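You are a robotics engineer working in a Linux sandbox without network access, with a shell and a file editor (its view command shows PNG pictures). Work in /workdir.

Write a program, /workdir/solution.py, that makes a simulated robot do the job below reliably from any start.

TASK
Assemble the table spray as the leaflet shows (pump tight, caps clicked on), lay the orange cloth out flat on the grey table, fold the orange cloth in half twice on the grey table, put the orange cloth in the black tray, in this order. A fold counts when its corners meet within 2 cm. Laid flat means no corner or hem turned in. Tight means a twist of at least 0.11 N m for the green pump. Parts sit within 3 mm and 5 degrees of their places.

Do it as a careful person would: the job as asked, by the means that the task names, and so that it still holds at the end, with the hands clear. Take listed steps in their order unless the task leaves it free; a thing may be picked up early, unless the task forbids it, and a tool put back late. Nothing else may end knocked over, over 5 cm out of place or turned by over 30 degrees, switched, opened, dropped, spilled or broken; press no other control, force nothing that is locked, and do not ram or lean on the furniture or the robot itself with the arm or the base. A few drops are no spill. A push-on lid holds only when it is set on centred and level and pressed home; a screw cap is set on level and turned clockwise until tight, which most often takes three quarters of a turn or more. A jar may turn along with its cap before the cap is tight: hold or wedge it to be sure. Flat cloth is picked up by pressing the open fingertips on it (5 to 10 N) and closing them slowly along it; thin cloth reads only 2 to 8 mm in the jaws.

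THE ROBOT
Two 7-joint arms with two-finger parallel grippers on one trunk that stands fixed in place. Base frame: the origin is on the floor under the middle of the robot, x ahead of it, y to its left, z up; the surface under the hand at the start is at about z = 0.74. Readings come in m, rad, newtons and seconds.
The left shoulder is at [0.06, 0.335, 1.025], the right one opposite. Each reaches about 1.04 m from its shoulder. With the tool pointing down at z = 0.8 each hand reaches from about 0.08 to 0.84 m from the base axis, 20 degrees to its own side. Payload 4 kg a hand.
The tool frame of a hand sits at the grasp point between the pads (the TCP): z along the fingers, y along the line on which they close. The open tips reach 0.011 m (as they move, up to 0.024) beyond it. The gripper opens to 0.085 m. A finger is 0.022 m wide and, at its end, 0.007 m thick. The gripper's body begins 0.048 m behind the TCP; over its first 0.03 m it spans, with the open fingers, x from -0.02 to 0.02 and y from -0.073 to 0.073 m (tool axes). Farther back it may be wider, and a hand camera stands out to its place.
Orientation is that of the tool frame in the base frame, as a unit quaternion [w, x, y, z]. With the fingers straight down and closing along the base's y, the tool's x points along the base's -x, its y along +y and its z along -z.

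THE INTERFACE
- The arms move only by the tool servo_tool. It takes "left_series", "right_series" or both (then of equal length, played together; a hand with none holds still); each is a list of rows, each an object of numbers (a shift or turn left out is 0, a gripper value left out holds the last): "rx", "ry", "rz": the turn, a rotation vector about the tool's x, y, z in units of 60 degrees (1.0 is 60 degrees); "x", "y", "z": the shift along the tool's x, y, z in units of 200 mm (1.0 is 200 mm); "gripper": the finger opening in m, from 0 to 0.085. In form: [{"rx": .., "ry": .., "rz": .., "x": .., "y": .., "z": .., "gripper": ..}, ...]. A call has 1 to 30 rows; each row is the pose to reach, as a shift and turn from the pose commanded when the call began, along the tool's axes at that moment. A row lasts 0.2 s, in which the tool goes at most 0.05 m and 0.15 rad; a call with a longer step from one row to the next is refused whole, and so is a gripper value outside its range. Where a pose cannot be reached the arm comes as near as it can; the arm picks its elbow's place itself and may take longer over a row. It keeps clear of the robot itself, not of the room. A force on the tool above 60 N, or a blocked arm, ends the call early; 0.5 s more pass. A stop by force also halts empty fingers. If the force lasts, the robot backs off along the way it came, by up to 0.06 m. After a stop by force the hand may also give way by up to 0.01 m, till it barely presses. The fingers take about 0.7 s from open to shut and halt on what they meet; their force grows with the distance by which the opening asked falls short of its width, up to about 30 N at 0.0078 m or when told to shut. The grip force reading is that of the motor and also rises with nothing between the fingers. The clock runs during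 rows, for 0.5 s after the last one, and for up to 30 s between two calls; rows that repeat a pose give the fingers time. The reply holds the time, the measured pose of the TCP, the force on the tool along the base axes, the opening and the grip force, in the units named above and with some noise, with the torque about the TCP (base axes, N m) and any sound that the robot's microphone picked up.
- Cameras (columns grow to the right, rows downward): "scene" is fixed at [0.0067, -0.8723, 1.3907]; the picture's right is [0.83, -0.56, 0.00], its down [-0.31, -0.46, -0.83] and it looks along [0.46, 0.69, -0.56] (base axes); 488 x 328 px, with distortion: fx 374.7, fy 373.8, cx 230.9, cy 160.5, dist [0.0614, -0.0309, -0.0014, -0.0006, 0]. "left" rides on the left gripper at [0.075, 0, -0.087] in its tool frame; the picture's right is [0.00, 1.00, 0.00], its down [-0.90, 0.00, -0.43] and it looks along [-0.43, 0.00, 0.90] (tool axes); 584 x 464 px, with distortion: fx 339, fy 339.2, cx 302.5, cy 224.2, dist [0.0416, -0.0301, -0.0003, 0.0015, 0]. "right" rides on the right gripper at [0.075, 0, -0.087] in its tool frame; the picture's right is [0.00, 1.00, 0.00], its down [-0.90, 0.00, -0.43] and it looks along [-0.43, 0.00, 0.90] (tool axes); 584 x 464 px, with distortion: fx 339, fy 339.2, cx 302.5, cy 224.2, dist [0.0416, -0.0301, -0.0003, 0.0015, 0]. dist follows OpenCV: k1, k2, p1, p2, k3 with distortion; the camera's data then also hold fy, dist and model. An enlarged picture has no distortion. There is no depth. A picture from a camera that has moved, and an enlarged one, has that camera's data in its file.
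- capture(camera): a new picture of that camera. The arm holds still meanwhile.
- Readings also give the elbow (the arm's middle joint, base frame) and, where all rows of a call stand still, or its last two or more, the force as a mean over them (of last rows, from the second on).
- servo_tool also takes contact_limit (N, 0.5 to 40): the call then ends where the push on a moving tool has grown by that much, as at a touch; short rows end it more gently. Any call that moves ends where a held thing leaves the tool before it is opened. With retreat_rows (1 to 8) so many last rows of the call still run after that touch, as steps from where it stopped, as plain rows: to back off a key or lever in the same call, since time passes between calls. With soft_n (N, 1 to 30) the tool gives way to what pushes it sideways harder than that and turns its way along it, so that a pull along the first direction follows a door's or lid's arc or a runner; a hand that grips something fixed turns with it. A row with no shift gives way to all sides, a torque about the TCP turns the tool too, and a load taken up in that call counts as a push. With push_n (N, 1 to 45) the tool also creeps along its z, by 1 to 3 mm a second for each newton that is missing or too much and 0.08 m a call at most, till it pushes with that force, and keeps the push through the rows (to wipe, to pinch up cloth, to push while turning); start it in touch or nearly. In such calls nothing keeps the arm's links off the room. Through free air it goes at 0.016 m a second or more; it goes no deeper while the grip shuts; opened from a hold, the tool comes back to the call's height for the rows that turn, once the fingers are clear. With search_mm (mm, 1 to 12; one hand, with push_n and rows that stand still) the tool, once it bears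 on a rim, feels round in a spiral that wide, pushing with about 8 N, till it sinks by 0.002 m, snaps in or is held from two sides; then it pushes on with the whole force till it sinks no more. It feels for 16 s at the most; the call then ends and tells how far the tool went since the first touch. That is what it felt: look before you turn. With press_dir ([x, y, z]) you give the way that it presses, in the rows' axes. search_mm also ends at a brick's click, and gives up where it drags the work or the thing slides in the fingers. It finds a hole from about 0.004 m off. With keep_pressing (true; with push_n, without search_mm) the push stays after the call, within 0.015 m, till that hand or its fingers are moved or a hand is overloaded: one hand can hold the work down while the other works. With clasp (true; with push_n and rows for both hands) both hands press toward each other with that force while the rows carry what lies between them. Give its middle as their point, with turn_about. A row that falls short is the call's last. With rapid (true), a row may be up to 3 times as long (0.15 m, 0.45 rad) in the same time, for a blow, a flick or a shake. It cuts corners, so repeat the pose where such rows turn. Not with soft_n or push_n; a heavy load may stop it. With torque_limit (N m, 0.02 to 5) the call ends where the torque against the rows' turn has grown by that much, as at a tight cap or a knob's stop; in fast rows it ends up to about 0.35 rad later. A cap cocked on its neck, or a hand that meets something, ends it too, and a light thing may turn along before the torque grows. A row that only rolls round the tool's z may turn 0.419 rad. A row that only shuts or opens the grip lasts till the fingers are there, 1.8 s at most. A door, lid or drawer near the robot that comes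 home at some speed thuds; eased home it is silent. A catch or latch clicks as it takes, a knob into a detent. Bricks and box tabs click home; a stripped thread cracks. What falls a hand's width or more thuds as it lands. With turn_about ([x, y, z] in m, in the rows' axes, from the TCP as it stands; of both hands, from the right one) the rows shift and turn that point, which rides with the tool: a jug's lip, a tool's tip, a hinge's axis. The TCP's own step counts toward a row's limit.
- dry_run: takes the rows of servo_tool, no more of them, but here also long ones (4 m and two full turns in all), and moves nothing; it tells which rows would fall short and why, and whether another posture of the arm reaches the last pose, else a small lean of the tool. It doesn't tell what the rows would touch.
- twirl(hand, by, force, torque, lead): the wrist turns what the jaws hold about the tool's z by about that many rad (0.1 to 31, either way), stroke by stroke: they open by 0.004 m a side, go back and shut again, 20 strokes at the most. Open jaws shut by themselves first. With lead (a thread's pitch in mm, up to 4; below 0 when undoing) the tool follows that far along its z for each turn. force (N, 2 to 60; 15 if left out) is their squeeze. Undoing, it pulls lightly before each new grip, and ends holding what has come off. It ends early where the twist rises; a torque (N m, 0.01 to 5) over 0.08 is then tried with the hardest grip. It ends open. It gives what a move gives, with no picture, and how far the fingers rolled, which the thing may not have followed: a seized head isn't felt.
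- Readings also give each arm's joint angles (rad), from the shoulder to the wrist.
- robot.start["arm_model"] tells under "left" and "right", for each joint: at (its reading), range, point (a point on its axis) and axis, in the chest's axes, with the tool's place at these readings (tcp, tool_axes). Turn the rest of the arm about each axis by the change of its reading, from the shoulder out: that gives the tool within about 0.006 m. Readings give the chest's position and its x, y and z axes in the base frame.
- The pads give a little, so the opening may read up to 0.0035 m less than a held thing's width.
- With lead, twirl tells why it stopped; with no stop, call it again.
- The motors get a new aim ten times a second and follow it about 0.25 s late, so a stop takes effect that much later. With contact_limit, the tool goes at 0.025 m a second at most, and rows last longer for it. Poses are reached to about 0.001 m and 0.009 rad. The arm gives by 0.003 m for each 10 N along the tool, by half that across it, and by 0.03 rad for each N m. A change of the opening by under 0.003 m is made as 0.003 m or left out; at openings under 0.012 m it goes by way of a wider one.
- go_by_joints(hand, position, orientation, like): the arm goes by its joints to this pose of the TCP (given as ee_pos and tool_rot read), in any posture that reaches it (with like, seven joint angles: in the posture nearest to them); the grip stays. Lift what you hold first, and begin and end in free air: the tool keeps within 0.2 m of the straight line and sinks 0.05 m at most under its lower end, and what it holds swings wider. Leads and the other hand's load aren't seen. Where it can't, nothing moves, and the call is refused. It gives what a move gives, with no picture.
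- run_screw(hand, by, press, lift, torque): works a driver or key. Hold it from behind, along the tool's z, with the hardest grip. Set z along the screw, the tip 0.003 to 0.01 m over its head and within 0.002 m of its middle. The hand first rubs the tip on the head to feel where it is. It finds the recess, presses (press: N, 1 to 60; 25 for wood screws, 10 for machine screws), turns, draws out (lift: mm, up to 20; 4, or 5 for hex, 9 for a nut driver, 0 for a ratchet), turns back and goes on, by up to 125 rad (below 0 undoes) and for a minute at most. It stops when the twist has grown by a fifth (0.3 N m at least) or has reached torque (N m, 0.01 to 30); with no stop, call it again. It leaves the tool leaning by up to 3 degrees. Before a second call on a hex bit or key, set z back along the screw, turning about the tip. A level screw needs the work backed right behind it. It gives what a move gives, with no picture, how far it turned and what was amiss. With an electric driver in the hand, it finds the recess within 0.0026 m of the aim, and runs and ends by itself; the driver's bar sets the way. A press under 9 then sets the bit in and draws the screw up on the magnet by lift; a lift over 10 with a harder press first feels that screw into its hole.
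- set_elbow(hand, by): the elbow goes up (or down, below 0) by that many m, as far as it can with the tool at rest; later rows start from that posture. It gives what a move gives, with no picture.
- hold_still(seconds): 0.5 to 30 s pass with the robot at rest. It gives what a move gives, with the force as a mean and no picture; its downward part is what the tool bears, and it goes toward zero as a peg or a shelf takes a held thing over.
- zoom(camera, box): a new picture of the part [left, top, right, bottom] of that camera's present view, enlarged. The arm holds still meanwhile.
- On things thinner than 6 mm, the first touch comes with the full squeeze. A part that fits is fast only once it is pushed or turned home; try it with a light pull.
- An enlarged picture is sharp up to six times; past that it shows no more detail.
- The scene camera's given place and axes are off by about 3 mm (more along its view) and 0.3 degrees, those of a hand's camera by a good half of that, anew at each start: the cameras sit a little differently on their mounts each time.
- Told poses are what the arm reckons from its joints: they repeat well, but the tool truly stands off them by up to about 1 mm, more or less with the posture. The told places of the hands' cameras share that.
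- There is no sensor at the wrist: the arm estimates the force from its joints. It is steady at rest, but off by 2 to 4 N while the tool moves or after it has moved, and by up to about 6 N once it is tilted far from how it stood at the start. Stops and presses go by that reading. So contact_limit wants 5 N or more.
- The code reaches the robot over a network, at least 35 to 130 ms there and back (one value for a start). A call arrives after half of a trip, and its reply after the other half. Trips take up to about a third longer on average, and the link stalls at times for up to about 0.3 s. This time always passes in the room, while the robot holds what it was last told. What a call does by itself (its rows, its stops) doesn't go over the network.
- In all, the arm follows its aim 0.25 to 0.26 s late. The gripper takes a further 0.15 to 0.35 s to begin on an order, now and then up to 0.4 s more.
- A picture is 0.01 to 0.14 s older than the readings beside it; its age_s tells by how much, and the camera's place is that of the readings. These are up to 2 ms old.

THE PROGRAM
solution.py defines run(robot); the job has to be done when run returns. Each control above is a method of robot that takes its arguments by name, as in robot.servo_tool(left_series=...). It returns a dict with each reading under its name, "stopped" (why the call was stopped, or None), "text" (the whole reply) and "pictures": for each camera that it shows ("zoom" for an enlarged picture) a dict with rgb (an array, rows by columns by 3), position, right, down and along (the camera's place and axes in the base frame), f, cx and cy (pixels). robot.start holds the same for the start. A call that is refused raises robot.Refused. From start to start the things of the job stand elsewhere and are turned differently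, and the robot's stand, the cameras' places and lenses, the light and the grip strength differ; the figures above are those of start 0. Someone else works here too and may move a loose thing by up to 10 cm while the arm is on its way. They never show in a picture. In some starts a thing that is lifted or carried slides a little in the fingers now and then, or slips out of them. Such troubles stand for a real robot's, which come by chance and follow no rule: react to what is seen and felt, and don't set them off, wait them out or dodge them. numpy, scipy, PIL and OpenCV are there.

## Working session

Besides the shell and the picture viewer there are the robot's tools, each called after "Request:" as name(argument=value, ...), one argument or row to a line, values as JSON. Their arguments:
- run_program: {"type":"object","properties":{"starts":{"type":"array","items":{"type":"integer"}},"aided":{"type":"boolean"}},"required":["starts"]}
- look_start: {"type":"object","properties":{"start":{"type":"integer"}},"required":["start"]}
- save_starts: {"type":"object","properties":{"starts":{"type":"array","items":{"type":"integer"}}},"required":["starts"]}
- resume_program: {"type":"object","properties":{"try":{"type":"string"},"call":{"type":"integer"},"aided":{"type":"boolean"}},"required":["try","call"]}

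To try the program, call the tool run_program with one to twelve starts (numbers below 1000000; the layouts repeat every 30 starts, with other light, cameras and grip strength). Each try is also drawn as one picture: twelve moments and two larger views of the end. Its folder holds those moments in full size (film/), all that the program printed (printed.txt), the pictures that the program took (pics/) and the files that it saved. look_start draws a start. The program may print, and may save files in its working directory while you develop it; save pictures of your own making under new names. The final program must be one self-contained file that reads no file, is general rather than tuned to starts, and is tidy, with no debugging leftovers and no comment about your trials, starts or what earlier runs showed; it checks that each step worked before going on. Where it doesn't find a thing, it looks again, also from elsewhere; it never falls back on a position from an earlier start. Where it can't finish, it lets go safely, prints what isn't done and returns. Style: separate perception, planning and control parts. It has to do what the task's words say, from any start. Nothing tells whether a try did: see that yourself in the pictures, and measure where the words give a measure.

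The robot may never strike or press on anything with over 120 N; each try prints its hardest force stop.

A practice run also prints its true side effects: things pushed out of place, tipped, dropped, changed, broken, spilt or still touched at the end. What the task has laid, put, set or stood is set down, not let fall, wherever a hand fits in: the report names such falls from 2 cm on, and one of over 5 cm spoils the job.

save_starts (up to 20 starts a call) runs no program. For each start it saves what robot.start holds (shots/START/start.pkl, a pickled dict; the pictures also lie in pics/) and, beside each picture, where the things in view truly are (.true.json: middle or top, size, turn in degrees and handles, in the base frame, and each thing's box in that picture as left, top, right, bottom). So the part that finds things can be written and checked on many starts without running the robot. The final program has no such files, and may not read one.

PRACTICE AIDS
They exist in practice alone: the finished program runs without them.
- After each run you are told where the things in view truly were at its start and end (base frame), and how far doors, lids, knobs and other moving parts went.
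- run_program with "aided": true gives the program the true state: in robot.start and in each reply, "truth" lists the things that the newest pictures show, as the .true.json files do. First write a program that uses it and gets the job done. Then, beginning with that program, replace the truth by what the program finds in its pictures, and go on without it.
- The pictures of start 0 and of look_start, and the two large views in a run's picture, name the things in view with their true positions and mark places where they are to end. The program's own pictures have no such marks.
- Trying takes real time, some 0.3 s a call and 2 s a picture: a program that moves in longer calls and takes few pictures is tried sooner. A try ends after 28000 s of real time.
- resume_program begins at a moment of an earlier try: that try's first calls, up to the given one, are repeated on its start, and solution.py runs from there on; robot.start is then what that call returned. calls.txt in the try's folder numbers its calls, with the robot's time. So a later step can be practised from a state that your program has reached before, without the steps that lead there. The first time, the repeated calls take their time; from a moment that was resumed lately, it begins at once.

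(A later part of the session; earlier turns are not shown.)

```bash
cd /workdir && cat src/26_parts* src/28_survey* src/30_planning*
```

```text
# ======================================================================================
# Perception: the parts of the spray
# ======================================================================================


@dataclass(frozen=True)
class Part:
    """A round part. From above it shows a disc, its mark; the other heights are counted from its own underside."""
    name: str
    colour: str
    radius: float
    height: float
    mark_radius: float
    mark_height: float
    grip: float                                   # of the TCP that takes it
    seat: float = 0.0                             # its underside over the table, once it is fitted
    stands: float = 0.0                           # and before that
    rim: float = 0.0                              # where its coloured side begins


BOTTLE = Part("bottle", "hole", 0.021, 0.127, 0.008, 0.127, grip=0.1)
RING = Part("yellow ring", "yellow", 0.016, 0.009, 0.016, 0.009, grip=0.0255, seat=0.103)
PUMP = Part("green pump", "green", 0.0145, 0.118, 0.0145, 0.098, grip=0.1085, seat=0.03, stands=0.01, rim=0.082)
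BUTTON = Part("spray button", "white", 0.008, 0.017, 0.008, 0.017, grip=0.029, seat=0.141)
COVER = Part("blue cover", "blue", 0.0145, 0.033, 0.0145, 0.033, grip=0.033, seat=0.132)
PARTS = (BOTTLE, RING, PUMP, BUTTON, COVER)
CLEAR_MARK, FAINT_MARK = 0.13, 0.08               # the least scores that show a part: anywhere, and where it is expected


def likeness(view, colour, most=0.5):
    """An image that is high where the picture has that colour."""
    red, green, blue = np.moveaxis(cv2.GaussianBlur(view.rgb, (0, 0), 0.7), 2, 0) + 0.06
    if colour == "white":
        return np.log(np.minimum(np.minimum(red, green), blue))
    if colour == "hole":
        return -np.log(np.minimum(red, green))
    lead = {"yellow": np.minimum(np.log(green / blue), 2 * np.log(1.45 * green / red)),
            "green": np.log(green / np.maximum(red, blue)) * 1.5,
            "blue": np.log(blue / np.maximum(red, green)) * 1.5}[colour]
    return np.clip(lead, 0.0, most)


def hidden_by(solid, view, places, height):
    """Whether the solid stands between the camera and the places at that height."""
    points = on_table(places.reshape(-1, 2), height)
    shares = (np.linspace(height, max(solid.height, height), 7) - height) / (view.origin[2] - TABLE_Z - height)
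    gaps = [solid.distance(points + (view.origin - points) * share) for share in shares]
    return (np.min(gaps, axis=0) < 0.004).reshape(places.shape[:-1])


def mark_scores(view, part, places, step, height):
    """For each place of a grid: how far the part's mark there would stand out on its three weakest sides."""
    image = view.sample(likeness(view, part.colour), on_table(places, height))
    unseen, image = np.isnan(image), np.nan_to_num(image)
    size = round(0.026 / step)
    x, y = np.mgrid[-size:size + 1, -size:size + 1] * step
    out, octant = np.hypot(x, y) - part.mark_radius, (np.degrees(np.arctan2(y, x)) + 22.5) % 360 // 45

    def mean_over(cells):
        return cv2.filter2D(image, -1, cells / cells.sum())

    body = (out < -0.0007) & (out > (-0.0045 if part is RING else -0.008))
    around = (out > 0.0012) & (out < (0.009 if part is BOTTLE else 0.006))
    inside = mean_over(body)
    sides = np.sort([inside - mean_over(around & (octant == k)) for k in range(8)], axis=0)
    scores = np.minimum(sides[2:5].mean(axis=0), 0.6)
    if part is BOTTLE:
        scores = np.minimum(scores, 0.35 - mean_over(around))
    if part is BUTTON:
        scores = np.minimum(scores, inside + 0.25)
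    return np.where(ndimage.maximum_filter(unseen, round(2 * part.mark_radius / step) + 3), np.nan, scores)


def find_part(views, part, low, high, solids=(), height=None, step=0.0015):
    """(how clearly it shows, its place): the best place within a box, as all the views that see it judge it."""
    height = part.stands + part.mark_height if height is None else height
    places, scores = grid(np.array(low) - 0.03, np.array(high) + 0.03, step), []
    for view in views:
        score = ndimage.maximum_filter(np.nan_to_num(mark_scores(view, part, places, step, height), nan=-9.0), 3)
        for solid in solids:
            coarse = hidden_by(solid, view, places[::4, ::4], height)
            score[np.kron(coarse, np.ones((4, 4), bool))[:score.shape[0], :score.shape[1]]] = -9.0
        scores.append(np.where(score > -9.0, score, np.nan))
    total = np.nansum(scores, axis=0) / (np.isfinite(scores).sum(axis=0) + 0.7)
    for solid in solids:
        total[solid.distance(on_table(places.reshape(-1, 2), -0.02)).reshape(total.shape) < 0.0] = 0.0
    within = ((places >= low) & (places <= high)).all(axis=2)
    index = np.unravel_index(np.argmax(np.where(within, ndimage.gaussian_filter(total, 0.8), -9.0)), total.shape)
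    return float(total[index]), places[index]


def centre_mark(view, part, xy, height):
    """The middle of the part's mark near xy, from a circle of its size fitted to its edge; None if there is none."""
    pixel = (view.origin[2] - TABLE_Z - height) / view.matrix[0, 0]
    image = likeness(view, part.colour, most=1.0)
    image = cv2.GaussianBlur(-np.exp(-image) if part is BOTTLE else image, (0, 0), 0.0003 / pixel)
    spokes = np.array([heading(angle) for angle in range(0, 360, 5)])
    for span in (0.003, 0.0015, 0.0012):
        radii = part.mark_radius + np.arange(-span, span, 0.0001)
        values = view.sample(image, on_table(xy + spokes[:, None] * radii[:, None], height))
        falls = np.nan_to_num(values[:, :-4] - values[:, 4:])
        edge = xy + spokes * radii[np.argmax(falls, axis=1) + 2, None]
        clear = falls.max(axis=1) > max(0.015, 0.2 * np.percentile(falls.max(axis=1), 75))
        if clear.mean() < 0.6:
            return None
        fit = least_squares(lambda circle: np.linalg.norm(edge[clear] - circle[:2], axis=1) - circle[2],
                            [*xy, part.mark_radius], loss="cauchy", f_scale=0.0002, x_scale=0.001)
        xy = fit.x[:2]
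    round_share = np.count_nonzero(np.abs(fit.fun) < 0.0004) / len(spokes)
    return xy if round_share > 0.78 and abs(fit.x[2] - part.mark_radius) < 0.0009 else None


def gap_below(view, part, xy):
    """How far the part stands above its seat on the bottle at xy, seen from the side; None if it is not there."""
    gaps = np.arange(-0.008, 0.03, 0.0002)
    front = [xy + heading(bearing(view.origin[:2] - xy) + angle) * part.radius for angle in range(-30, 31, 10)]
    points = on_table(front, part.seat + part.rim)[:, None] + gaps[:, None] * UP
    coloured = mean_seen(view.sample(likeness(view, part.colour), points)) > 0.2
    band = np.flatnonzero(ndimage.binary_opening(coloured, np.ones(8)))
    return float(gaps[band[0]]) if len(band) else None

@dataclass(frozen=True)
class Mat:
    """The free patch of table where the cloth is worked; a stroke that lays it out ends at x = end."""
    end: float
    y: float

    @property
    def centre(self):
        return np.array([self.end + 0.037 - CLOTH_SIDE / 2, self.y])


@dataclass
class Room:
    """Where things were last seen."""
    edge: float                                   # x of the table's near edge
    left_end: float                               # y up to which the table is seen to go
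    leaflet: Block
    tray: Block = None
    cloth: Cloth = None
    stand: np.ndarray = None
    mat: Mat = None
    places: dict = field(default_factory=dict)    # of the bottle and of the parts that are still loose
    bottle_height: float = BOTTLE.height

    def fixtures(self):
        return [self.leaflet, self.tray, Post(self.stand, 0.041, 0.092)]

    def solids(self, without=()):
        """What the hands have to keep off."""
        heights = {part: part.stands + part.height for part in PARTS} | {BOTTLE: self.bottle_height}
        posts = [Post(xy, part.radius, heights[part]) for part, xy in self.places.items() if part not in without]
        return self.fixtures()[:2 if PUMP in without else 3] + posts

    def obstacles(self, without=()):
        return self.solids(without) + [self.cloth.as_heap()]

    def loose(self):
        return [xy for part, xy in self.places.items() if part is not BOTTLE]

    def note(self, part, xy):
        self.places[part] = xy
        if part is PUMP and norm(xy - (xy if self.stand is None else self.stand)) < 0.12:
            self.stand = xy


# ======================================================================================
# Planning: reach and clearance
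# ======================================================================================

UPPER_ARM, FOREARM = 0.4208, 0.3143
TRAVEL_Z = 1.02
AMPLE = 0.03                                      # more clearance than this is worth no more

HAND_BALLS = np.array([
    [0, 0, -0.07, 0.024], [0, 0.022, -0.08, 0.022], [0, -0.022, -0.08, 0.022],
    [0, 0.055, -0.072, 0.018], [0, -0.055, -0.072, 0.018],
    [0, 0, -0.125, 0.041], [0, 0, -0.165, 0.041], [0, 0, -0.21, 0.043], [0, 0, -0.26, 0.05], [0, 0, -0.31, 0.065],
    [0.08, 0, -0.098, 0.021], [0.052, 0, -0.115, 0.012], [0.056, 0.022, -0.152, 0.024], [0.056, -0.022, -0.152, 0.024],
    [-0.039, 0, -0.095, 0.024], [-0.039, 0, -0.108, 0.022]])


def finger_balls(opening):
    """Spheres (x, y, z, radius) in the tool frame round both fingers."""
    tip, half = tip_reach(opening), opening / 2
    one = [[x, half + 0.004, tip - back, 0.0065] for x in (-0.006, 0.006) for back in (0.006, 0.018, 0.03)]
    one += [[0, half + 0.016, tip - 0.052, 0.017], [0, half / 2 + 0.037, tip - 0.07, 0.017]]
    return np.array(one + [[x, -y, z, radius] for x, y, z, radius in one])


def hand_balls(pose, opening):
    balls = np.vstack([HAND_BALLS, finger_balls(opening)])
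    return pose.p + balls[:, :3] @ pose.axes.T, balls[:, 3]


def elbow_place(side, pose):
    """About where the arm puts its elbow: up, and a little to the outside."""
    line = pose.wrist - SHOULDER[side]
    length = min(max(norm(line), 0.2), UPPER_ARM + FOREARM)
    along = (UPPER_ARM ** 2 - FOREARM ** 2 + length ** 2) / (2 * length)
    way, outward = unit(line), np.array([-0.2, math.copysign(0.25, SHOULDER[side][1]), 1.0])
    return SHOULDER[side] + way * along + unit(outward - way * (outward @ way)) * math.sqrt(
        max(UPPER_ARM ** 2 - along ** 2, 0.0))


def reach_margin(side, pose):
    """How far (m; angles scaled to suit) the pose lies inside what the arm can do."""
    line = pose.wrist - SHOULDER[side]
    bend = math.degrees(math.acos(np.clip(unit(pose.wrist - elbow_place(side, pose)) @ pose.axes[:, 2], -1, 1)))
    centres, radii = hand_balls(pose, 0.04)
    columns = min(float((Post(shoulder[:2], 0.07, 0.36).distance(centres) - radii).min()) for shoulder in SHOULDER.values())
    return min(0.725 - norm(line), norm(line) - 0.255, norm(line[:2]) - 0.12, (113 - bend) * 0.003,
               (162 - abs(wrist_roll(side, pose))) * 0.002, columns - 0.01)


def clearance(pose, opening, solids):
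    centres, radii = hand_balls(pose, opening)
    body = len(HAND_BALLS)
    gaps = [(centres[:body, 2] - radii[:body]).min() - TABLE_Z]
    return float(min(gaps + [(solid.distance(centres) - radii).min() for solid in solids]))


def arm_balls(side, pose, opening):
    centres, radii = hand_balls(pose, opening)
    links = np.vstack([np.linspace(pose.wrist, elbow_place(side, pose), 7),
                       np.linspace(elbow_place(side, pose), SHOULDER[side], 8)])
    return np.vstack([centres, links]), np.r_[radii, np.full(len(links), 0.06)]


def arm_gap(poses, opening):
    """The least distance between the two arms."""
    (a, ra), (b, rb) = (arm_balls(side, poses[side], opening) for side in SIDES)
    return float((np.linalg.norm(a[:, None] - b[None], axis=2) - ra[:, None] - rb[None]).min())


def fitness(side, poses, opening, solids):
    """The tightest margin of one hand over the poses; below zero they will not do."""
    return min([AMPLE] + [min(reach_margin(side, pose), clearance(pose, opening, solids) - 0.005) for pose in poses])


def pair_gap(routes, opening):
    return min([AMPLE] + [arm_gap(dict(zip(SIDES, poses)), opening) - 0.02
                          for poses in zip(routes["left"], routes["right"])])


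def best(options):
    """Of (score, plan) pairs, the one with the highest score."""
    return max(options, key=lambda option: option[0], default=(-math.inf, None))


def overhead(side, pose):
    """The pose raised to the height for travel, or as near to that as the arm reaches, and not too near level."""
    pose = replace(pose, lean=pose.lean * 45.0 / max(norm(pose.lean), 45.0))
    line = pose.wrist - SHOULDER[side]
    headroom = math.sqrt(max(0.72 ** 2 - line[:2] @ line[:2], 0.0)) - line[2]
    return pose.raised(max(0.0, min(TRAVEL_Z - pose.p[2], headroom)))


def parked(side):
    """Where an idle hand waits, out of the other's way and out of its pictures."""
    return Pose(np.array([0.41, math.copysign(0.54, SHOULDER[side][1]), 1.04]), 180.0)


def plan_view(xy, height, solids, sides=SIDES):
    """A hand and a pose whose camera looks straight down on xy, from as near that height as it can."""
    def rate(side, lower, back, yaw):
        lean = -heading(yaw) * 15 + AHEAD * math.degrees(back / (height - lower))
        pose = Pose(np.zeros(3), yaw, lean).placing(CAMERA_AT, at(xy - AHEAD * back, height - lower))
        margin = min(fitness(side, [pose], 0.085, solids), 0.01)
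        nearer = -abs(xy[1] - SHOULDER[side][1])
        return 30 * margin - lower - 1.5 * back - 2e-4 * abs(yaw - 180) + 0.01 * nearer, (side, pose)

    return best(rate(side, lower, back, yaw) for side in sides for lower in (0.0, 0.03, 0.06, 0.1)
                for back in (0.0, 0.04, 0.09) for yaw in (180.0, 90.0, 270.0))[1]
```

```bash
cd /workdir && cat src/32_plan_cloth* src/34_plan_spray*
```

```text
# ======================================================================================
# Planning: the cloth
# ======================================================================================

HEM_PINCH = 0.04                                  # the opening from which the pads close
HOLD_SPAN = 0.272                                 # between two hands that hold the ends of an edge
LAY_STROKE = 0.32


@dataclass(frozen=True)
class Pinch:
    """Where the pads close on the cloth: square to the line along, which points to the other hand."""
    xy: np.ndarray
    along: np.ndarray

    @property
    def yaws(self):
        return bearing(self.along), bearing(self.along) + 180.0


def fingertips(xy, height, yaw, lean=(0.0, 0.0), opening=0.0):
    return Pose(np.zeros(3), yaw, np.array(lean, float)).placing([0, 0, tip_reach(opening)], at(xy, height))


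def lay_stroke(mat, y, yaw, tilt, hanging=0.27):
    """Poses that lay a hanging cloth down: its hem just touches and is drawn along, and the rest follows it."""
    start = mat.end - LAY_STROKE
    marks = ((start, hanging + 0.04, 15.0), (start, hanging + 0.02, 15.0), (start + 0.045, hanging - 0.016, 15.0),
             (mat.end - 0.028, 0.022, 0.0), (mat.end, 0.012, 0.0))
    return [fingertips([x, y], height, yaw, tilt - AHEAD * lean) for x, height, lean in marks]


def keeps_wound(side, first, last):
    """Whether the wrist can make the turn from one pose to the other without going round the other way."""
    return abs(wrist_roll(side, last) - wrist_roll(side, first) - (last.yaw - first.yaw)) < 120


def route_fitness(side, route, opening, solids):
    return fitness(side, route, opening, solids) - (0.0 if keeps_wound(side, route[0], route[-1]) else 1.0)


def best_together(choices, opening, solids, enough=AMPLE):
    """Of each hand's possible routes, those that suit the room and each other best, with no more lean than helps."""
    def rate(side, route):
        return min(route_fitness(side, route, opening, solids), enough) - 1e-4 * norm([route[0].lean, route[-1].lean])

    rated = {side: sorted(((rate(side, route), route) for route in routes), key=lambda option: -option[0])[:4]
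             for side, routes in choices.items()}
    if len(rated) == 1:
        return best((score, {side: route}) for side, options in rated.items() for score, route in options)
    return best((min(a, b, pair_gap({"left": left, "right": right}, opening)), {"left": left, "right": right})
                for a, left in rated["left"] for b, right in rated["right"])


def plan_mat(edge, solids):
    """The patch that keeps the cloth and both hands farthest from everything."""
    def rate(mat):
        square = np.array([(x, y) for x in np.linspace(-1, 1, 7) for y in np.linspace(-1, 1, 7)]) * CLOTH_SIDE / 2
        room = min(float(solid.distance(on_table(mat.centre + square, 0.005)).min()) for solid in solids)
        on_top = mat.centre[0] - CLOTH_SIDE / 2 - edge
        hands = min(max(fitness(side, [*lay_stroke(mat, y, yaw, np.zeros(2))[::4],
                                       fingertips([mat.end - 0.23, y], 0.01, yaw, -AHEAD * 6)], HEM_PINCH, solids)
                        for yaw in (90.0, 270.0)) for side, y in hang_places(mat, HOLD_SPAN, "left").items())
        return min(room, on_top, hands + 0.005, 0.02) + 0.1 * (min(room, 0.07) + min(on_top, 0.06) + hands)

    return best((rate(Mat(end, y)), Mat(end, y)) for y in np.arange(-0.3, 0.31, 0.015)
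                for end in np.arange(0.0, 0.14, 0.015) + max(edge + 0.275, 0.17 + LAY_STROKE))[1]


def hem_pinch(cloth, index, way):
    """A pinch on the outline a little onward from index, one pad on the table and one well on the cloth."""
    for offset in np.arange(0.013, 0.04, 0.004):
        place = index + way * round(offset / STEP)
        along = unit(cloth.point(place + way * 12) - cloth.point(place - way * 3))
        inward = left_of(along) * way
        if cloth.depth(cloth.point(place) + inward * HEM_PINCH) > 0.006:
            break
    return Pinch(cloth.point(place) + inward * (HEM_PINCH / 2 - 0.003), along)


def hem_run(cloth, corner, way, corners):
    """How far the hem follows the outline from a corner, and whether it ends at the next corner."""
    bends, count = cloth.bends(0.012), len(cloth.outline)
    for steps in range(8, round(0.33 / STEP)):
        index = (corner + way * steps) % count
        if index in corners:
            return steps * STEP, True
        if not cloth.hem[(index + way * np.arange(4)) % count].any() or bends[index] < -50:
            return steps * STEP, False
    return 0.24, False


def clutter(cloth, pinch):
    """From 0 to 1: how much of other layers' hems shows round a pinch."""
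    return min(1.0, np.count_nonzero(np.linalg.norm(cloth.seams - pinch.xy, axis=1) < 0.03) / 40)


def ways_to_hold(cloth):
    """(worth, two pinches, the length of cloth between them), best first: a whole edge, then a corner and as much
    of its edge as shows, then any two places on the outline."""
    corners, holds = cloth.true_corners(), []
    for corner in corners:
        for way in (1, -1):
            run, closed = hem_run(cloth, corner, way, corners)
            for length in np.arange(run, 0.125, -0.025):
                pair = hem_pinch(cloth, corner, way), hem_pinch(cloth, corner + way * round(length / STEP), -way)
                whole_edge = closed and length == run and run > 0.2
                tuck = 0.0 if closed else max(0.0, length + 0.05 - run)     # where a hem ends, it may be turned under
                worth = (0.3 + min(length, 0.29) + 0.3 * whole_edge - 1.2 * tuck
                         - 0.2 * sum(clutter(cloth, pinch) for pinch in pair))
                holds.append((worth, pair, HOLD_SPAN if whole_edge else min(length - 0.026, HOLD_SPAN)))
    places = sorted({*corners, *range(0, len(cloth.outline), 20)})
    for first in places:
        for second in places:
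            apart = norm(cloth.point(first) - cloth.point(second))
            if 0.13 < apart < 0.26 and 0 < (second - first) % len(cloth.outline) < len(cloth.outline) / 2:
                pair = hem_pinch(cloth, first, 1), hem_pinch(cloth, second, -1)
                hems = cloth.hem[cloth.stretch(first, 0, 0.03)].mean() + cloth.hem[cloth.stretch(second, -0.03, 0)].mean()
                holds.append((0.1 * hems + 0.12 * (first in corners or second in corners) + 0.1 * apart, pair, apart))
    return sorted(holds, key=lambda hold: -hold[0])


def hang_places(mat, span, corner_side):
    """The y of each hand; the one with the corner stays at the mat's side, so that the rest falls onto the mat."""
    middle = mat.y + (HOLD_SPAN - span) / 2 * (1 if corner_side == "left" else -1)
    return {"left": middle + span / 2, "right": middle - span / 2}


@dataclass(frozen=True)
class Lay:
    """Both hands' pinches, their attitudes while the cloth hangs, and the hand that has the corner."""
    pinches: dict
    hangs: dict
    span: float
    corner_side: str


def plan_lay(cloth, mat, solids, chance, stale):
    """The best hold that the hands can take. After stale lays that brought nothing, the edge that was just held
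    is spurned, and chance has a say."""
    def spurned(pair):
        return stale > 0 and min(pinch.xy[0] for pinch in pair) > mat.end - 0.06

    holds = [(worth + 0.08 * stale * chance.random() - 0.5 * spurned(pair), pair, span)
             for worth, pair, span in ways_to_hold(cloth)]
    plans = []
    for worth, pair, span in sorted(holds, key=lambda hold: -hold[0])[:24]:
        if plans and worth < best(plans)[0]:
            break
        for hands in (SIDES, SIDES[::-1]):
            places, choices = hang_places(mat, span, hands[0]), {}
            for side, pinch, other in zip(hands, pair, pair[::-1]):
                inward = -LEFTWARD if side == "left" else LEFTWARD
                turn = nearest_turn(bearing(inward) - bearing(pinch.along), 0.0)
                choices[side] = [[fingertips(pinch.xy, 0.0, yaw, unit(other.xy - pinch.xy) * tilt, HEM_PINCH),
                                  *lay_stroke(mat, places[side], yaw + turn, inward * (12.0 if span < 0.2 else 0.0))[::4]]
                                 for yaw in pinch.yaws for tilt in (0.0, 15.0, -15.0)]
            score, routes = best_together(choices, HEM_PINCH, solids)
            swing = abs(nearest_turn(bearing(routes["left"][0].p - routes["right"][0].p), 90.0) - 90.0)
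            if score > -0.004 and swing < 125:
                plans.append((worth + score - AMPLE - swing * 3e-4,
                              Lay({side: routes[side][0] for side in SIDES}, {side: routes[side][-1] for side in SIDES},
                                  span, hands[0])))
    return best(plans)[1]


def spots_near_corners(cloth, chance):
    """Places a little inside the outline, mostly at corners first: a cloth that hangs from one falls open."""
    corners = chance.permutation(cloth.true_corners()) if chance.random() < 0.8 else []
    rim = [cloth.point(int(index)) for index in (*corners, *chance.permutation(len(cloth.outline))[:20])]
    return [xy + unit(cloth.centre - xy) * 0.042 for xy in rim]


def plan_draw_out(cloth, spots, mat, solids, hanging):
    """The route of one hand that takes the top layer at the first spot that it reaches, and draws it along the mat."""
    for xy in spots:
        margin, routes = best(best_together({side: [[fingertips(xy, 0.0, yaw, opening=HEM_PINCH),
                                                     fingertips(xy, hanging - 0.02, yaw),
                                                     *lay_stroke(mat, mat.y, yaw, np.zeros(2), hanging)]
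                                                    for yaw in np.arange(0.0, 360.0, 45.0)]}, HEM_PINCH, solids)
                              for side in SIDES)
        if margin > 0 and cloth.depth(xy) > 0.015:
            return routes
    raise Trouble("the cloth is out of reach")


@dataclass(frozen=True)
class Knack:
    """How the cloth is scooped up by an edge: the inner pad presses it down and stays, the outer one comes to it."""
    opening: float
    outside: float                                # how far beyond the edge the outer pad comes down
    lean: float                                   # of the fingers, so that both pads bear
    thickness: float                              # the least that the jaws read when they have every layer
    flap: float = 0.0                             # how far the edge comes to lie beyond the pads, once turned over
    inset: float = 0.0                            # of a hand from the end of the edge
    arc: float = 0.36
    press: float = 8.0

    @property
    def bite(self):
        return self.opening - self.outside - 0.004

    def start(self, edge, outward, yaw):
        return fingertips(edge - outward * (self.opening / 2 - self.outside), 0.0, yaw, -outward * self.lean, self.opening)


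FIRST_FOLD = Knack(opening=0.04, outside=0.004, lean=2.0, thickness=0.0007, flap=0.029, inset=0.025)
SECOND_FOLD = Knack(opening=0.04, outside=0.004, lean=4.0, thickness=0.0045, flap=0.029)
STOWING = Knack(opening=0.04, outside=0.006, lean=6.0, thickness=0.0045)


def turn_route(edge, outward, goal, onward, twist, lean, knack):
    """A hand's route in an arch from a point on one edge to its like on the opposite edge, which faces onward."""
    first, last = edge - outward * knack.bite, goal - onward * knack.flap
    yaw, turn = bearing(outward) + twist, nearest_turn(bearing(-onward) - bearing(outward), 0.0)
    route = [knack.start(edge, outward, yaw)]
    for phase in np.linspace(0.0, math.pi, 11)[1:]:
        share = (1 - math.cos(phase)) / 4 + phase / (2 * math.pi)
        height = knack.arc * norm(last - first) * math.sin(phase) + 0.014 * share
        route.append(fingertips(first + (last - first) * share, height, yaw + turn * share,
                                -outward * (knack.lean + (lean - knack.lean) * share)))
    return route


def plan_turn_over(corners, way, solids, knack, both):
    """(margin, (outward, routes)) for turning the edge that faces that way over onto the opposite one: with both hands
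    near its ends, or with one in its middle."""
    (edge, outward, _), (goal, onward, _) = side_toward(corners, way), side_toward(corners, -way)
    half = side_toward(corners, left_of(way))[2] / 2

    def routes(offset):
        return [turn_route(edge + left_of(outward) * offset, outward, goal - left_of(onward) * offset, onward, twist,
                           lean, knack) for twist in (90.0, -90.0) for lean in (0.0, 6.0, 12.0)]

    offset = math.copysign(half - knack.inset, left_of(outward)[1])
    choices = [{"left": routes(offset), "right": routes(-offset)}] if both else [{side: routes(ASIDE[0])} for side in SIDES[::-1]]
    margin, chosen = best(best_together(choice, knack.opening, solids, 0.005) for choice in choices)
    return margin, (outward, chosen)


def plan_stow(corners, spine_way, tray, solids, knack):
    """(margin, (way, route)) for the right hand, which takes the folded cloth by its spine and draws it over the tray's
    rim, the rest trailing behind, until it lies in the middle."""
    spine, outward, depth = side_toward(corners, spine_way)

    def rate(way, twist):
        held, end = spine - outward * knack.bite, tray.xy + way * (depth / 2 - knack.bite + 0.004)
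        yaw = bearing(outward) + twist
        route = [knack.start(spine, outward, yaw), fingertips(held, 0.03, yaw), fingertips(held + outward * 0.01, 0.07, yaw)]
        route += [fingertips(end - way * back, height, nearest_turn(bearing(way) + twist, yaw))
                  for back, height in ((0.16, 0.07), (0.1, 0.07), (0.05, 0.07), (0.012, 0.02), (0.0, 0.012))]
        opened = route[-1].shifted(np.r_[way * knack.opening / 2, -0.008])
        margin = min(route_fitness("right", route, 0.0, solids), fitness("right", [route[0], opened], knack.opening, solids))
        worth = min(margin, 0.004) + 0.002 * way @ unit(tray.xy - spine) - 1e-5 * abs(wrist_roll("right", route[0]))
        return worth, (margin, (way, route))

    ways = [heading(tray.angle + turn) for turn in (0, 90, 180, 270)]
    return best(rate(way, twist) for way in sorted(ways, key=lambda way: -way @ outward)[:2] for twist in (90.0, -90.0))[1]


def halved(corners, way):
    """The quadrangle that is left once the edge that faces that way is turned over."""
    _, outward, depth = side_toward(corners, way)
    return corners - np.outer((corners - corners.mean(axis=0)) @ outward > 0, outward * depth / 2)


def plan_first_edge(corners, tray, solids):
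    """Whether the far or the near edge is turned over first: whichever leaves room for all that follows."""
    def rate(way):
        strip = halved(corners, way)
        return min(0.002 + 1e-4 * way[0], plan_turn_over(corners, way, solids, FIRST_FOLD, True)[0],
                   plan_turn_over(strip, -LEFTWARD, solids, SECOND_FOLD, False)[0] + 0.004,
                   plan_stow(halved(strip, -LEFTWARD), -LEFTWARD, tray, solids, STOWING)[0])

    return max((AHEAD, -AHEAD), key=rate)


def swing_round(held, goals):
    """Routes that raise the cloth and turn the line between the hands, without shortening it much on the way."""
    routes = {side: [] for side in SIDES}
    lines = [poses["left"].p[:2] - poses["right"].p[:2] for poses in (held, goals)]
    angles = nearest_turn(bearing(lines[0]), bearing(lines[1])), bearing(lines[1])
    for share, risen in ((0.0, 0.22), (0.33, 0.58), (0.66, 0.85), (1.0, 1.0)):
        between = {side: held[side].toward(replace(goals[side], yaw=nearest_turn(
            goals[side].yaw, held[side].yaw + angles[1] - angles[0])), share) for side in SIDES}
        middle = (between["left"].p[:2] + between["right"].p[:2]) / 2
        arm = heading(angles[0] + share * (angles[1] - angles[0])) * norm(lines[1]) / 2
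        for side, sign in zip(SIDES, (1, -1)):
            z = held[side].p[2] + risen * (goals[side].p[2] - held[side].p[2])
            routes[side].append(replace(between[side], p=np.r_[middle + sign * arm, z]))
    return routes

# ======================================================================================
# Planning: the spray. The right hand holds the bottle from the side, the left one brings the parts.
# ======================================================================================

SIGHT_RANGE = 0.25                                # from the camera down to a mark that is measured
HOLD_HEIGHT, HOLD_BEYOND = 0.056, 0.012           # the holding hand's TCP over the table; the bottle's axis ahead of it
YAWS = np.arange(0.0, 360.0, 15.0)


def sight_pose(xy, height, yaw):
    return Pose(np.zeros(3), yaw).placing(CAMERA_AT, at(xy, height + SIGHT_RANGE))


def grip_pose(part, xy, underside, yaw, tilt=0.0):
    """The left hand's pose with the upright part in it; a tilt turns the hand about the line on which it closes."""
    pads = at(xy, underside + part.grip - 0.02 + 0.011 * abs(math.sin(math.radians(tilt))))
    return Pose(np.zeros(3), yaw, heading(yaw) * tilt).placing([0, 0, 0.02], pads)


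def open_for(part):
    return 2 * part.radius + 0.02


def beside(other, poses, opening):
    """The left hand's margin to the right one, which stands still at other."""
    if other is None:
        return AMPLE
    return min([AMPLE] + [arm_gap({"left": pose, "right": other}, opening) for pose in poses])


def plan_attitude(route, opening, solids, other=None, tilts=(0.0,)):
    """(margin, yaw, tilt) for the left hand, where route gives its poses for a yaw and a tilt."""
    def rate(yaw, tilt):
        poses = route(yaw, tilt)
        margin = min(fitness("left", poses, opening, solids), beside(other, poses, opening))
        worth = min(margin, 0.02) - 2e-5 * abs(wrist_roll("left", poses[0])) - 0.0012 * abs(tilt)
        return worth, (margin, float(yaw), tilt)

    return best(rate(yaw, tilt) for tilt in tilts for yaw in YAWS)[1]


def plan_pick(part, room, other):
    """(margin, yaw, tilt) for measuring a part, taking it and carrying it to the bottle."""
    xy = room.places[part]
    margin, yaw, tilt = plan_attitude(
        lambda yaw, tilt: [grip_pose(part, xy, part.stands, yaw, tilt), sight_pose(xy, part.stands + part.mark_height, yaw)],
        open_for(part), room.solids([part]), other, (0.0,) if part is PUMP else (0.0, 12.0, -12.0))
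    carried = [overhead("left", Pose(at(place, 0.1), yaw)).raised(0.025 - part.grip)
               for place in np.linspace(xy, room.places[BOTTLE], 5)[:-1]]
    return min(margin, beside(other, carried, 2 * part.radius)), yaw, tilt


def plan_fitting(part, room, other, tilt):
    """The yaw for measuring the bottle with the part in hand, and for setting the part on it."""
    def route(yaw, tilt):
        sight = sight_pose(room.places[BOTTLE], BOTTLE.height, yaw)
        return [grip_pose(part, room.places[BOTTLE], part.seat, yaw, tilt), sight, sight.raised(0.025 - part.grip)]

    return plan_attitude(route, 2 * part.radius + 0.012, room.solids([BOTTLE]), other, (tilt,))[1]


def plan_hold(xy, room):
    """(margin, pose) for the right hand on a bottle at xy, its camera up and its arm far from the loose parts."""
    def rate(azimuth, dip):
        way = heading(azimuth)
        pose = Pose(at(xy - way * HOLD_BEYOND, HOLD_HEIGHT), azimuth + 180.0, way * (90.0 - dip))
        askew = abs(azimuth - bearing(pose.wrist - SHOULDER["right"]) - 8.0)
        margin = min(fitness("right", [pose.raised(rise) for rise in (0.0, 0.06, 0.19)], 0.085, solids),
                     (askew - 30.0) * 0.001)      # a level hand in line with its arm winds the wrist to its stops
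        if margin > 0:
            margin = min(margin, max(beside(pose, [grip_pose(RING, xy, RING.seat, azimuth + turn)], 0.04)
                                     for turn in (90.0, 180.0, 270.0)))
        arm = np.linspace(pose.p, pose.wrist, 8)[2:, :2]
        apart = min([0.14] + [np.linalg.norm(arm - place, axis=1).min() for place in room.loose()])
        return min(margin, 0.008) + 0.04 * apart - 1e-4 * dip + 2e-5 * askew, (margin, pose)

    solids = room.obstacles([BOTTLE])
    return best(rate(azimuth, dip) for azimuth in np.arange(0.0, 161.0, 8.0) for dip in (10.0, 16.0))[1]


def plan_shift(room, worth, count=12):
    """(goal, yaw) for carrying the bottle straight across free table, just off it, to the spot of most worth."""
    start, solids = room.places[BOTTLE], room.obstacles([BOTTLE])
    spots = grid((room.edge + 0.07, -0.1), (0.76, room.left_end - 0.06), 0.025).reshape(-1, 2)
    paths = on_table(np.linspace(start, spots, 30)[1:], 0.005)
    gaps = np.min([solid.distance(paths.reshape(-1, 3)) for solid in solids], axis=0).reshape(paths.shape[:2])
    free = (gaps.min(axis=0) > BOTTLE.radius + np.minimum(0.008, gaps[0].min() - BOTTLE.radius)) & (gaps[-1] > 0.055)
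    underside = room.bottle_height - BOTTLE.height
    for spot in sorted(spots[free], key=lambda spot: -worth(spot))[:count]:
        margin, yaw, _ = plan_attitude(
            lambda yaw, _: [grip_pose(BOTTLE, xy, underside, yaw) for xy in np.linspace(start, spot, 4)], 0.06, solids)
        if margin > 0.003:
            yield spot, yaw


def plan_station(room):
    """Where to take the bottle so that the hands have room round it; None if they have that where it stands."""
    def roomy(xy):
        return min([0.1] + [norm(xy - place) for place in room.loose()])

    start = room.places[BOTTLE]
    if plan_hold(start, room)[0] > 0.004 and roomy(start) > 0.06:
        return None
    return next(((spot, yaw) for spot, yaw in plan_shift(room, lambda spot: roomy(spot) - 0.1 * norm(spot - start), 80)
                 if plan_hold(spot, room)[0] > 0.008), None)
```

```bash
cd /workdir && cat src/40_control* src/41_survey* src/42_cloth_work*
```

```text
# ======================================================================================
# Control
# ======================================================================================

MAX_ROWS = 30
FAST, GENTLE, SLOW = 0.045, 0.025, 0.008          # metres a row
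TURN_STEP = 7.5                                   # degrees a row
EASY_POSTURE = [-0.5, 0.35, 0.0, 1.55, 0.0, 1.3, 0.3]   # of a parked arm: every joint far from its stops


class Arms:
    """Both arms, their grippers and the cameras."""

    def __init__(self, robot):
        self.robot = robot
        self.state = dict(robot.start)
        self.sounds = []
        self.busy = set()                         # hands that hold something down and must stay

    def call(self, control, **arguments):
        reply = getattr(self.robot, control)(**arguments)
        self.state.update(reply)
        self.sounds.append(str(reply.get("heard", "")))
        return reply

    # ---- readings

    def pose(self, side):
        """The measured pose, its yaw counted so that it tells how far the wrist is wound up."""
        pose = Pose.from_reading(self.state[side + "_ee_pos"], self.state[side + "_tool_rot"])
        roll = math.degrees(self.state[side + "_joint angles"][6]) * (1 if side == "right" else -1)
        return replace(pose, yaw=nearest_turn(pose.yaw, neutral_yaw(side, pose) + roll))

    def opening(self, side):
        return self.state[side + "_opening"]

    def force(self, side):
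        return np.array(self.state[side + "_wrist_force"])

    # ---- motion

    def play(self, tracks, grips=None, **options):
        """Runs through a list of poses for each hand, one a row; grips holds an opening or one for each row."""
        count = len(next(iter(tracks.values())))
        grips = {side: np.broadcast_to(grip, count) for side, grip in (grips or {}).items()}
        for first in range(0, count, MAX_ROWS):
            series = {}
            for side, track in tracks.items():
                rows = self._rows(self.pose(side), track[first:first + MAX_ROWS])
                for row, grip in zip(rows, grips[side][first:] if side in grips else ()):
                    row["gripper"] = float(grip)
                series[side + "_series"] = rows
            reply = self.call("servo_tool", **series, **options)
            if reply["stopped"] or any("out of reach" in key for key in reply):
                break
        return reply

    @staticmethod
    def _rows(origin, poses):
        """Rows from origin through the poses; a step that is too long is cut down to what a row allows."""
        back, rows = origin.axes.T, []
        shift, turn = np.zeros(3), Rotation.identity()
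        for pose in poses:
            step = back @ (pose.p - origin.p) - shift
            twist = (turn.inv() * Rotation.from_matrix(back @ pose.axes)).as_rotvec()
            shift = shift + step * min(1.0, 0.049 / max(norm(step), 1e-9))
            turn = turn * Rotation.from_rotvec(twist * min(1.0, 0.147 / max(norm(twist), 1e-9)))
            values = [*(shift / 0.2), *(turn.as_rotvec(degrees=True) / 60.0)]
            rows.append(dict(zip(("x", "y", "z", "rx", "ry", "rz"), map(float, values))))
        return rows

    def tracks(self, routes, speed, wound=False):
        """Poses, one a row, that take each hand through its waypoints, the hands in step."""
        last = {side: self.pose(side) for side in routes}
        tracks = {side: [] for side in routes}
        for waypoints in zip(*routes.values()):
            goals = dict(zip(routes, waypoints))
            if not wound:
                goals = {side: replace(goal, yaw=neutral_yaw(side, goal) + wrist_roll(side, goal))
                         for side, goal in goals.items()}
            rows = max(max(norm(goal.p - last[side].p) / speed,
                           math.hypot(goal.yaw - last[side].yaw, norm(goal.lean - last[side].lean)) / TURN_STEP)
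                       for side, goal in goals.items())
            rows = math.ceil(rows) if rows > 0.1 or not any(tracks.values()) else 0
            for side, goal in goals.items():
                tracks[side] += [last[side].toward(goal, (k + 1) / rows) for k in range(rows)]
            last = goals
        return tracks

    def move_all(self, routes, speed=FAST, grips=None, rest=0, **options):
        tracks = self.tracks(routes, speed)
        return self.play({side: track + track[-1:] * rest for side, track in tracks.items()}, grips, **options)

    def move(self, side, *waypoints, speed=FAST, grip=None, rest=0, **options):
        return self.move_all({side: waypoints}, speed, None if grip is None else {side: grip}, rest, **options)

    def miss(self, side, goal):
        return norm(self.pose(side).p - goal.p)

    def reached(self, side, goal):
        return self.miss(side, goal) < 0.008 and norm(self.pose(side).axes - goal.axes) < 0.1

    def settle(self, side, goal, within=0.0004):
        """Corrects the last fraction of a millimetre."""
        for _ in range(3):
            if self.miss(side, goal) < within:
                break
            self.move(side, goal, speed=SLOW, rest=1)

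    def stand(self, sides, grips, **options):
        """Rows without motion, one for each opening in grips."""
        return self.call("servo_tool", **{side + "_series": [{"gripper": float(grip)} for grip in grips]
                                          for side in sides}, **options)

    def grip(self, side, opening):
        self.stand([side], [opening])
        return self.opening(side)

    # ---- travel

    def raise_elbow(self, side):
        if self.state[side + "_elbow"][2] < elbow_place(side, self.pose(side))[2] - 0.004:
            self.call("set_elbow", hand=side, by=0.3)

    def wound_up(self, side):
        joints = self.state[side + "_joint angles"]
        return max(map(abs, joints[:5:2])) > 2.0 or min(joints[1], joints[5]) < -0.1

    def unwind(self, side):
        """Parks the hand and brings its arm back to an easy posture."""
        rest = parked(side)
        self.travel({side: rest})
        x, y, z, w = map(float, Rotation.from_matrix(rest.axes).as_quat())
        try:
            self.call("go_by_joints", hand=side, position=rest.p.tolist(), orientation=[w, x, y, z], like=EASY_POSTURE)
        except self.robot.Refused as refusal:
            print(f"The {side} arm keeps its posture: {refusal}")

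    def travel(self, goals, grip=None):
        """Moves by way of a height that clears what stands on the table. Two hands that go down together
        keep their elbows up, out of each other's way."""
        routes = {side: [overhead(side, self.pose(side)), overhead(side, goal), goal] for side, goal in goals.items()}
        grips = None if grip is None else dict.fromkeys(goals, grip)
        if len(goals) == 2 and min(goal.p[2] for goal in goals.values()) < TRAVEL_Z - 0.1:
            self.move_all({side: route[:2] for side, route in routes.items()}, grips=grips)
            for side in SIDES:
                self.raise_elbow(side)
            routes = {side: route[1:] for side, route in routes.items()}
        self.move_all(routes, grips=grips)

    def go(self, goals, grip=None):
        """Parks idle hands and takes the others to their goals; tells whether they got there."""
        free = [side for side in SIDES if side not in self.busy]
        for side in filter(self.wound_up, free):
            self.unwind(side)
        for side in free:
            if side not in goals and self.miss(side, parked(side)) > 0.02:
                self.travel({side: parked(side)})
        for last in (False, True):
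            self.travel(goals, grip)
            short = [side for side, goal in goals.items() if not self.reached(side, goal)]
            if last or not short:
                return not short
            for side in short:
                self.unwind(side)

    # ---- pictures

    def capture(self, side):
        return View(self.call("capture", camera=side)["pictures"][side])

    def zoom(self, side, view, points, margin):
        """An enlarged picture of the part of the present view that holds the points."""
        return View(self.call("zoom", camera=side, box=view.box_round(points, margin))["pictures"]["zoom"], view.grey)
VIEW_SHIFTS = ((0.0, 0.0), (-0.06, 0.05), (0.04, 0.1))


def mirrored(pose):
    """The left hand's pose, and its like for the right hand."""
    return {"left": [pose], "right": [replace(pose, p=pose.p * [1, -1, 1])]}


def look_ahead(arms):
    """Finds the leaflet in pairs of pictures taken a little apart."""
    for x, z, lean in ((0.42, 1.08, 30.0), (0.46, 1.12, 20.0), (0.36, 1.05, 40.0)):
        views = []
        for y in (0.12, 0.24):
            arms.move_all(mirrored(Pose(np.array([x, y, z]), 0.0, AHEAD * lean)))
            views.append([arms.capture(side) for side in SIDES])
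        leaflet = find_leaflet(np.vstack([stereo_points(*pair) for pair in zip(*views)]))
        if leaflet is not None:
            return leaflet
    raise Trouble("the leaflet is nowhere to be seen")


def look_down(arms, sides, shift=(0.0, 0.0)):
    """Pictures of each hand's half of the table."""
    views = {side: [] for side in sides}
    for spot in ((0.60, 0.36), (0.40, 0.38), (0.42, 0.15), (0.61, 0.15)):
        routes = mirrored(Pose(np.zeros(3), 180.0, AHEAD * 20).placing(CAMERA_AT, at(np.add(spot, shift), 0.44)))
        arms.go({side: routes[side][0] for side in sides})
        for side in sides:
            views[side].append(arms.capture(side))
    return views


def note_part(room, views, part, mark=None, height=None, ruled_out=()):
    """Notes where the part, or the mark on top of it, shows most clearly, if that is clear enough."""
    solids = [room.leaflet] + [Post(xy, 0.02, 0.0) for xy in ruled_out]
    clearness, xy = find_part(views, mark or part, (room.edge, -0.12), (0.8, 0.62), solids, height)
    if clearness > CLEAR_MARK:
        room.note(part, xy)


def survey(arms):
    leaflet = look_ahead(arms)
    for shift in VIEW_SHIFTS:
        views = look_down(arms, SIDES, shift)
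        every = views["left"] + views["right"]
        room = Room(find_edge(every, AHEAD, 0.1, 0.5), -(find_edge(every, -LEFTWARD, -0.75, -0.4) or -0.65), leaflet)
        clearness, room.tray = best(find_tray(view) for view in views["right"])
        room.cloth = best((cloth.whole + cloth.area, cloth) for cloth in map(find_cloth, every) if cloth is not None)[1]
        if room.edge and room.cloth and clearness > CLEAR_TRAY:
            for part in PARTS:
                note_part(room, views["left"], part)
            if BOTTLE in room.places and PUMP in room.places:
                return room
    raise Trouble("not all of the job's things are to be seen")


class ClothWork:
    """Lays the cloth flat, folds it twice and puts it in the tray."""

    def __init__(self, arms, room):
        self.arms, self.room, self.mat = arms, room, room.mat
        self.place = room.cloth.centre            # where to look for the cloth
        self.spine = -LEFTWARD                    # the way that the second fold's crease faces
        self.chance = np.random.default_rng(0)

    @property
    def solids(self):
        return [replace(solid, hollow=True) if solid is self.room.tray else solid for solid in self.room.solids()]

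    # ---- looking

    def look(self, height=0.5, level=0.004):
        """Notes the whole cloth, as seen from straight above."""
        for spot in [self.place] + [self.place + 0.15 * heading(angle) for angle in (0, 90, 180, 270)]:
            for _ in range(3):
                side, pose = plan_view(spot, height, self.solids)
                self.arms.go({side: pose}, 0.085)
                view = self.arms.capture(side)
                cloth = find_cloth(view, level)
                if cloth is None:
                    break
                if cloth.whole and norm(cloth.centre - spot) < 0.05:
                    close = find_cloth(self.arms.zoom(side, view, on_table(cloth.outline), 14), level)
                    cloth = close if close is not None and close.whole else cloth
                    break
                spot, height = cloth.centre, height if cloth.whole else 0.55
            if cloth is not None:
                self.place, self.room.cloth = cloth.centre, cloth
                return cloth
        raise Trouble("the cloth is nowhere to be seen")

    def look_at_tray(self):
        for spot in [self.room.tray.xy + shift for shift in ((0.0, 0.0), (0.05, -0.08), (0.05, 0.08))]:
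            self.arms.go({"right": plan_view(spot, 0.44, self.solids, ["right"])[1]}, 0.085)
            clearness, tray = find_tray(self.arms.capture("right"))
            if clearness > CLEAR_TRAY:
                self.room.tray = tray
                return
        raise Trouble("the tray is nowhere to be seen")

    # ---- taking hold and letting go

    def slide_jaws(self, sides, openings, outward, press):
        """Changes the opening with the pads pressed down. The pad that is farther from outward stays in its place;
        with no outward, both move."""
        arms, tracks = self.arms, {}
        for side in sides:
            pose, first = arms.pose(side), max(arms.opening(side), 0.008)
            tracks[side] = [pose.shifted(np.r_[outward, 0.0] * (max(opening, 0.008) - first) / 2) for opening in openings]
        arms.play(tracks, dict.fromkeys(sides, openings), push_n=press)

    def pinch(self, poses, opening, press, outward=(0.0, 0.0), thickness=0.0007):
        """Presses the open pads on the cloth and closes them along it; tells whether each hand has enough of it.
        If not, the hands are empty again."""
        arms = self.arms
        if not arms.go({side: pose.raised(0.05) for side, pose in poses.items()}, opening):
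            return False
        arms.move_all({side: [pose.raised(0.01)] for side, pose in poses.items()}, speed=0.012, contact_limit=15)
        if all(arms.reached(side, pose.raised(0.01)) for side, pose in poses.items()):
            arms.stand(poses, [opening] * 7, push_n=press)
            self.slide_jaws(poses, [*np.arange(opening, 0.012, -0.004)[1:], 0.0, 0.0, 0.0, 0.0], outward, press)
            MARK("pinched", jaws=[arms.opening(side) for side in poses])
            if all(arms.opening(side) > thickness for side in poses):
                return True
            self.slide_jaws(poses, np.linspace(0.013, opening, 8), outward, 4.0)
        self.let_go(poses, opening)
        return False

    def let_go(self, sides, opening):
        arms = self.arms
        arms.stand(sides, [opening])
        backed = {side: arms.pose(side).shifted(-0.035 * arms.pose(side).axes[:, 2]) for side in sides}
        arms.move_all({side: [pose, pose.raised(0.06)] for side, pose in backed.items()}, speed=0.015)
        MARK("free")

    # ---- laying it flat

    def stretch(self, hang, span, most):
        """Moves the hands apart until the cloth between them is taut; gives their distance then."""
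        arms = self.arms
        for _ in range(3):
            arms.move_all(hang(most), speed=0.004, contact_limit=5)
            line = arms.pose("left").p - arms.pose("right").p
            span = min(most, span + norm(line) - norm(hang(span)["left"][0].p - hang(span)["right"][0].p))
            if (arms.force("right") - arms.force("left")) @ unit(line) > 3.0 or span > most - 0.004:
                break
        return span - 0.004

    def draw_down(self, routes, speed):
        """Runs routes that end in a lay stroke, with a rest for the cloth to hang still, and lets go."""
        self.arms.move_all({side: route[:-4] for side, route in routes.items()}, speed=0.016, rest=2)
        MARK("hang")
        self.arms.move_all({side: route[-4:] for side, route in routes.items()}, speed=speed)
        self.place = np.mean([self.arms.pose(side).p[:2] for side in routes], axis=0) - AHEAD * 0.1
        self.let_go(routes, 0.055)

    def lay(self, plan):
        """Lifts the cloth by two places, lets it hang and draws it down onto the mat."""
        arms, mat = self.arms, self.mat
        if not self.pinch(plan.pinches, HEM_PINCH, 7.0):
            return
        held = {side: arms.pose(side) for side in SIDES}
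        slack = max(min(norm(held["left"].p[:2] - held["right"].p[:2]), plan.span) - 0.015, 0.11)

        def hang(span):
            return {side: [fingertips([mat.end - LAY_STROKE + 0.08, y + sign * (span - plan.span) / 2], 0.34,
                                      plan.hangs[side].yaw, plan.hangs[side].lean)]
                    for sign, (side, y) in zip((1, -1), hang_places(mat, plan.span, plan.corner_side).items())}

        arms.move_all(swing_round(held, {side: poses[0] for side, poses in hang(slack).items()}), speed=0.03)
        span = self.stretch(hang, slack, min(plan.span + 0.06, 0.29))
        log("SPAN", mm(plan.span), mm(span))
        hanging = 0.27 + 0.35 * max(0.0, HOLD_SPAN - span)
        self.draw_down({side: lay_stroke(mat, y, plan.hangs[side].yaw, plan.hangs[side].lean, hanging)
                        for side, y in hang_places(mat, span, plan.corner_side).items()}, 0.016)

    def draw_out(self, spots, mat, hanging):
        routes = plan_draw_out(self.room.cloth, spots, mat, self.solids, hanging)
        held = self.pinch({side: route[0] for side, route in routes.items()}, HEM_PINCH, 5.0)
        if held:
            self.draw_down({side: route[1:] for side, route in routes.items()}, 0.02)
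        return held

    def shake_out(self):
        """Lets the cloth hang from one layer, so that the others part from it."""
        self.draw_out(spots_near_corners(self.room.cloth, self.chance), self.mat, 0.32)

    def move_aside(self):
        """Lifts the cloth by its middle and puts it down beside the tray."""
        tray = self.room.tray
        rim = tray.xy[1] + TRAY_HALF * np.abs(heading(tray.angle)).sum()
        for _ in range(3):
            spots = self.look().outline.mean(axis=0) + self.chance.uniform(-0.002, 0.002, (20, 2)) * np.arange(20)[:, None]
            if self.draw_out(spots, Mat(self.mat.end - 0.02, rim + 0.07), 0.26):
                break
        self.look()

    def flatten(self):
        """Lays the cloth out again and again until it is flat; when that brings nothing, shakes it out."""
        stale, largest = 0, 0.0
        for _ in range(20):
            cloth = self.look()
            SEEN("lay", cloth)
            if lies_flat(cloth):
                return
            stale, largest = 0 if cloth.area > largest + 0.004 else stale + 1, max(largest, cloth.area)
            plan = plan_lay(cloth, self.mat, self.solids, self.chance, stale) if stale < 3 else None
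            if plan is None:
                self.shake_out()
                stale, largest = 0, 0.0
            else:
                self.lay(plan)
        raise Trouble("the cloth does not come to lie flat")

    # ---- folding it and putting it away

    def turn_over(self, way, knack, both):
        """Turns the edge that faces that way over onto the opposite edge."""
        margin, (outward, routes) = plan_turn_over(self.room.cloth.quadrangle()[0], way, self.solids, knack, both)
        log("TURNPLAN", mm(margin), outward, list(routes))
        if margin > -0.007 and self.pinch({side: route[0] for side, route in routes.items()}, knack.opening, knack.press,
                                          outward, knack.thickness):
            self.arms.move_all({side: route[1:] for side, route in routes.items()}, speed=0.012, rest=1)
            MARK("down")
            self.let_go(routes, 0.07)
            self.place, self.spine = self.place - outward * CLOTH_SIDE / 4, outward

    def fold_once(self):
        self.turn_over(plan_first_edge(self.room.cloth.quadrangle()[0], self.room.tray, self.solids), FIRST_FOLD, both=True)
        return self.look(0.44, 0.005)

    def fold_again(self):
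        self.turn_over(-LEFTWARD, SECOND_FOLD, both=False)
        return self.look(0.32, 0.01)

    def stow(self):
        arms, knack = self.arms, STOWING
        corners = self.room.cloth.quadrangle()[0]
        margin, (way, route) = plan_stow(corners, self.spine, self.room.tray, self.solids, knack)
        log("STOWPLAN", mm(margin), way)
        if margin > -0.004 and self.pinch({"right": route[0]}, knack.opening, knack.press, side_toward(corners, self.spine)[1],
                                          knack.thickness):
            arms.move("right", *route[1:4], speed=0.016)
            MARK("hang")
            arms.move("right", *route[4:], speed=SLOW)
            arms.stand(["right"], [0.0] * 5, push_n=4.0)
            self.slide_jaws(["right"], [*np.arange(0.013, knack.opening, 0.004), knack.opening, knack.opening], way, 4.0)
            self.let_go(["right"], knack.opening)
            self.place, self.spine = self.room.tray.xy, way
        return self.look(0.32, 0.012)
```

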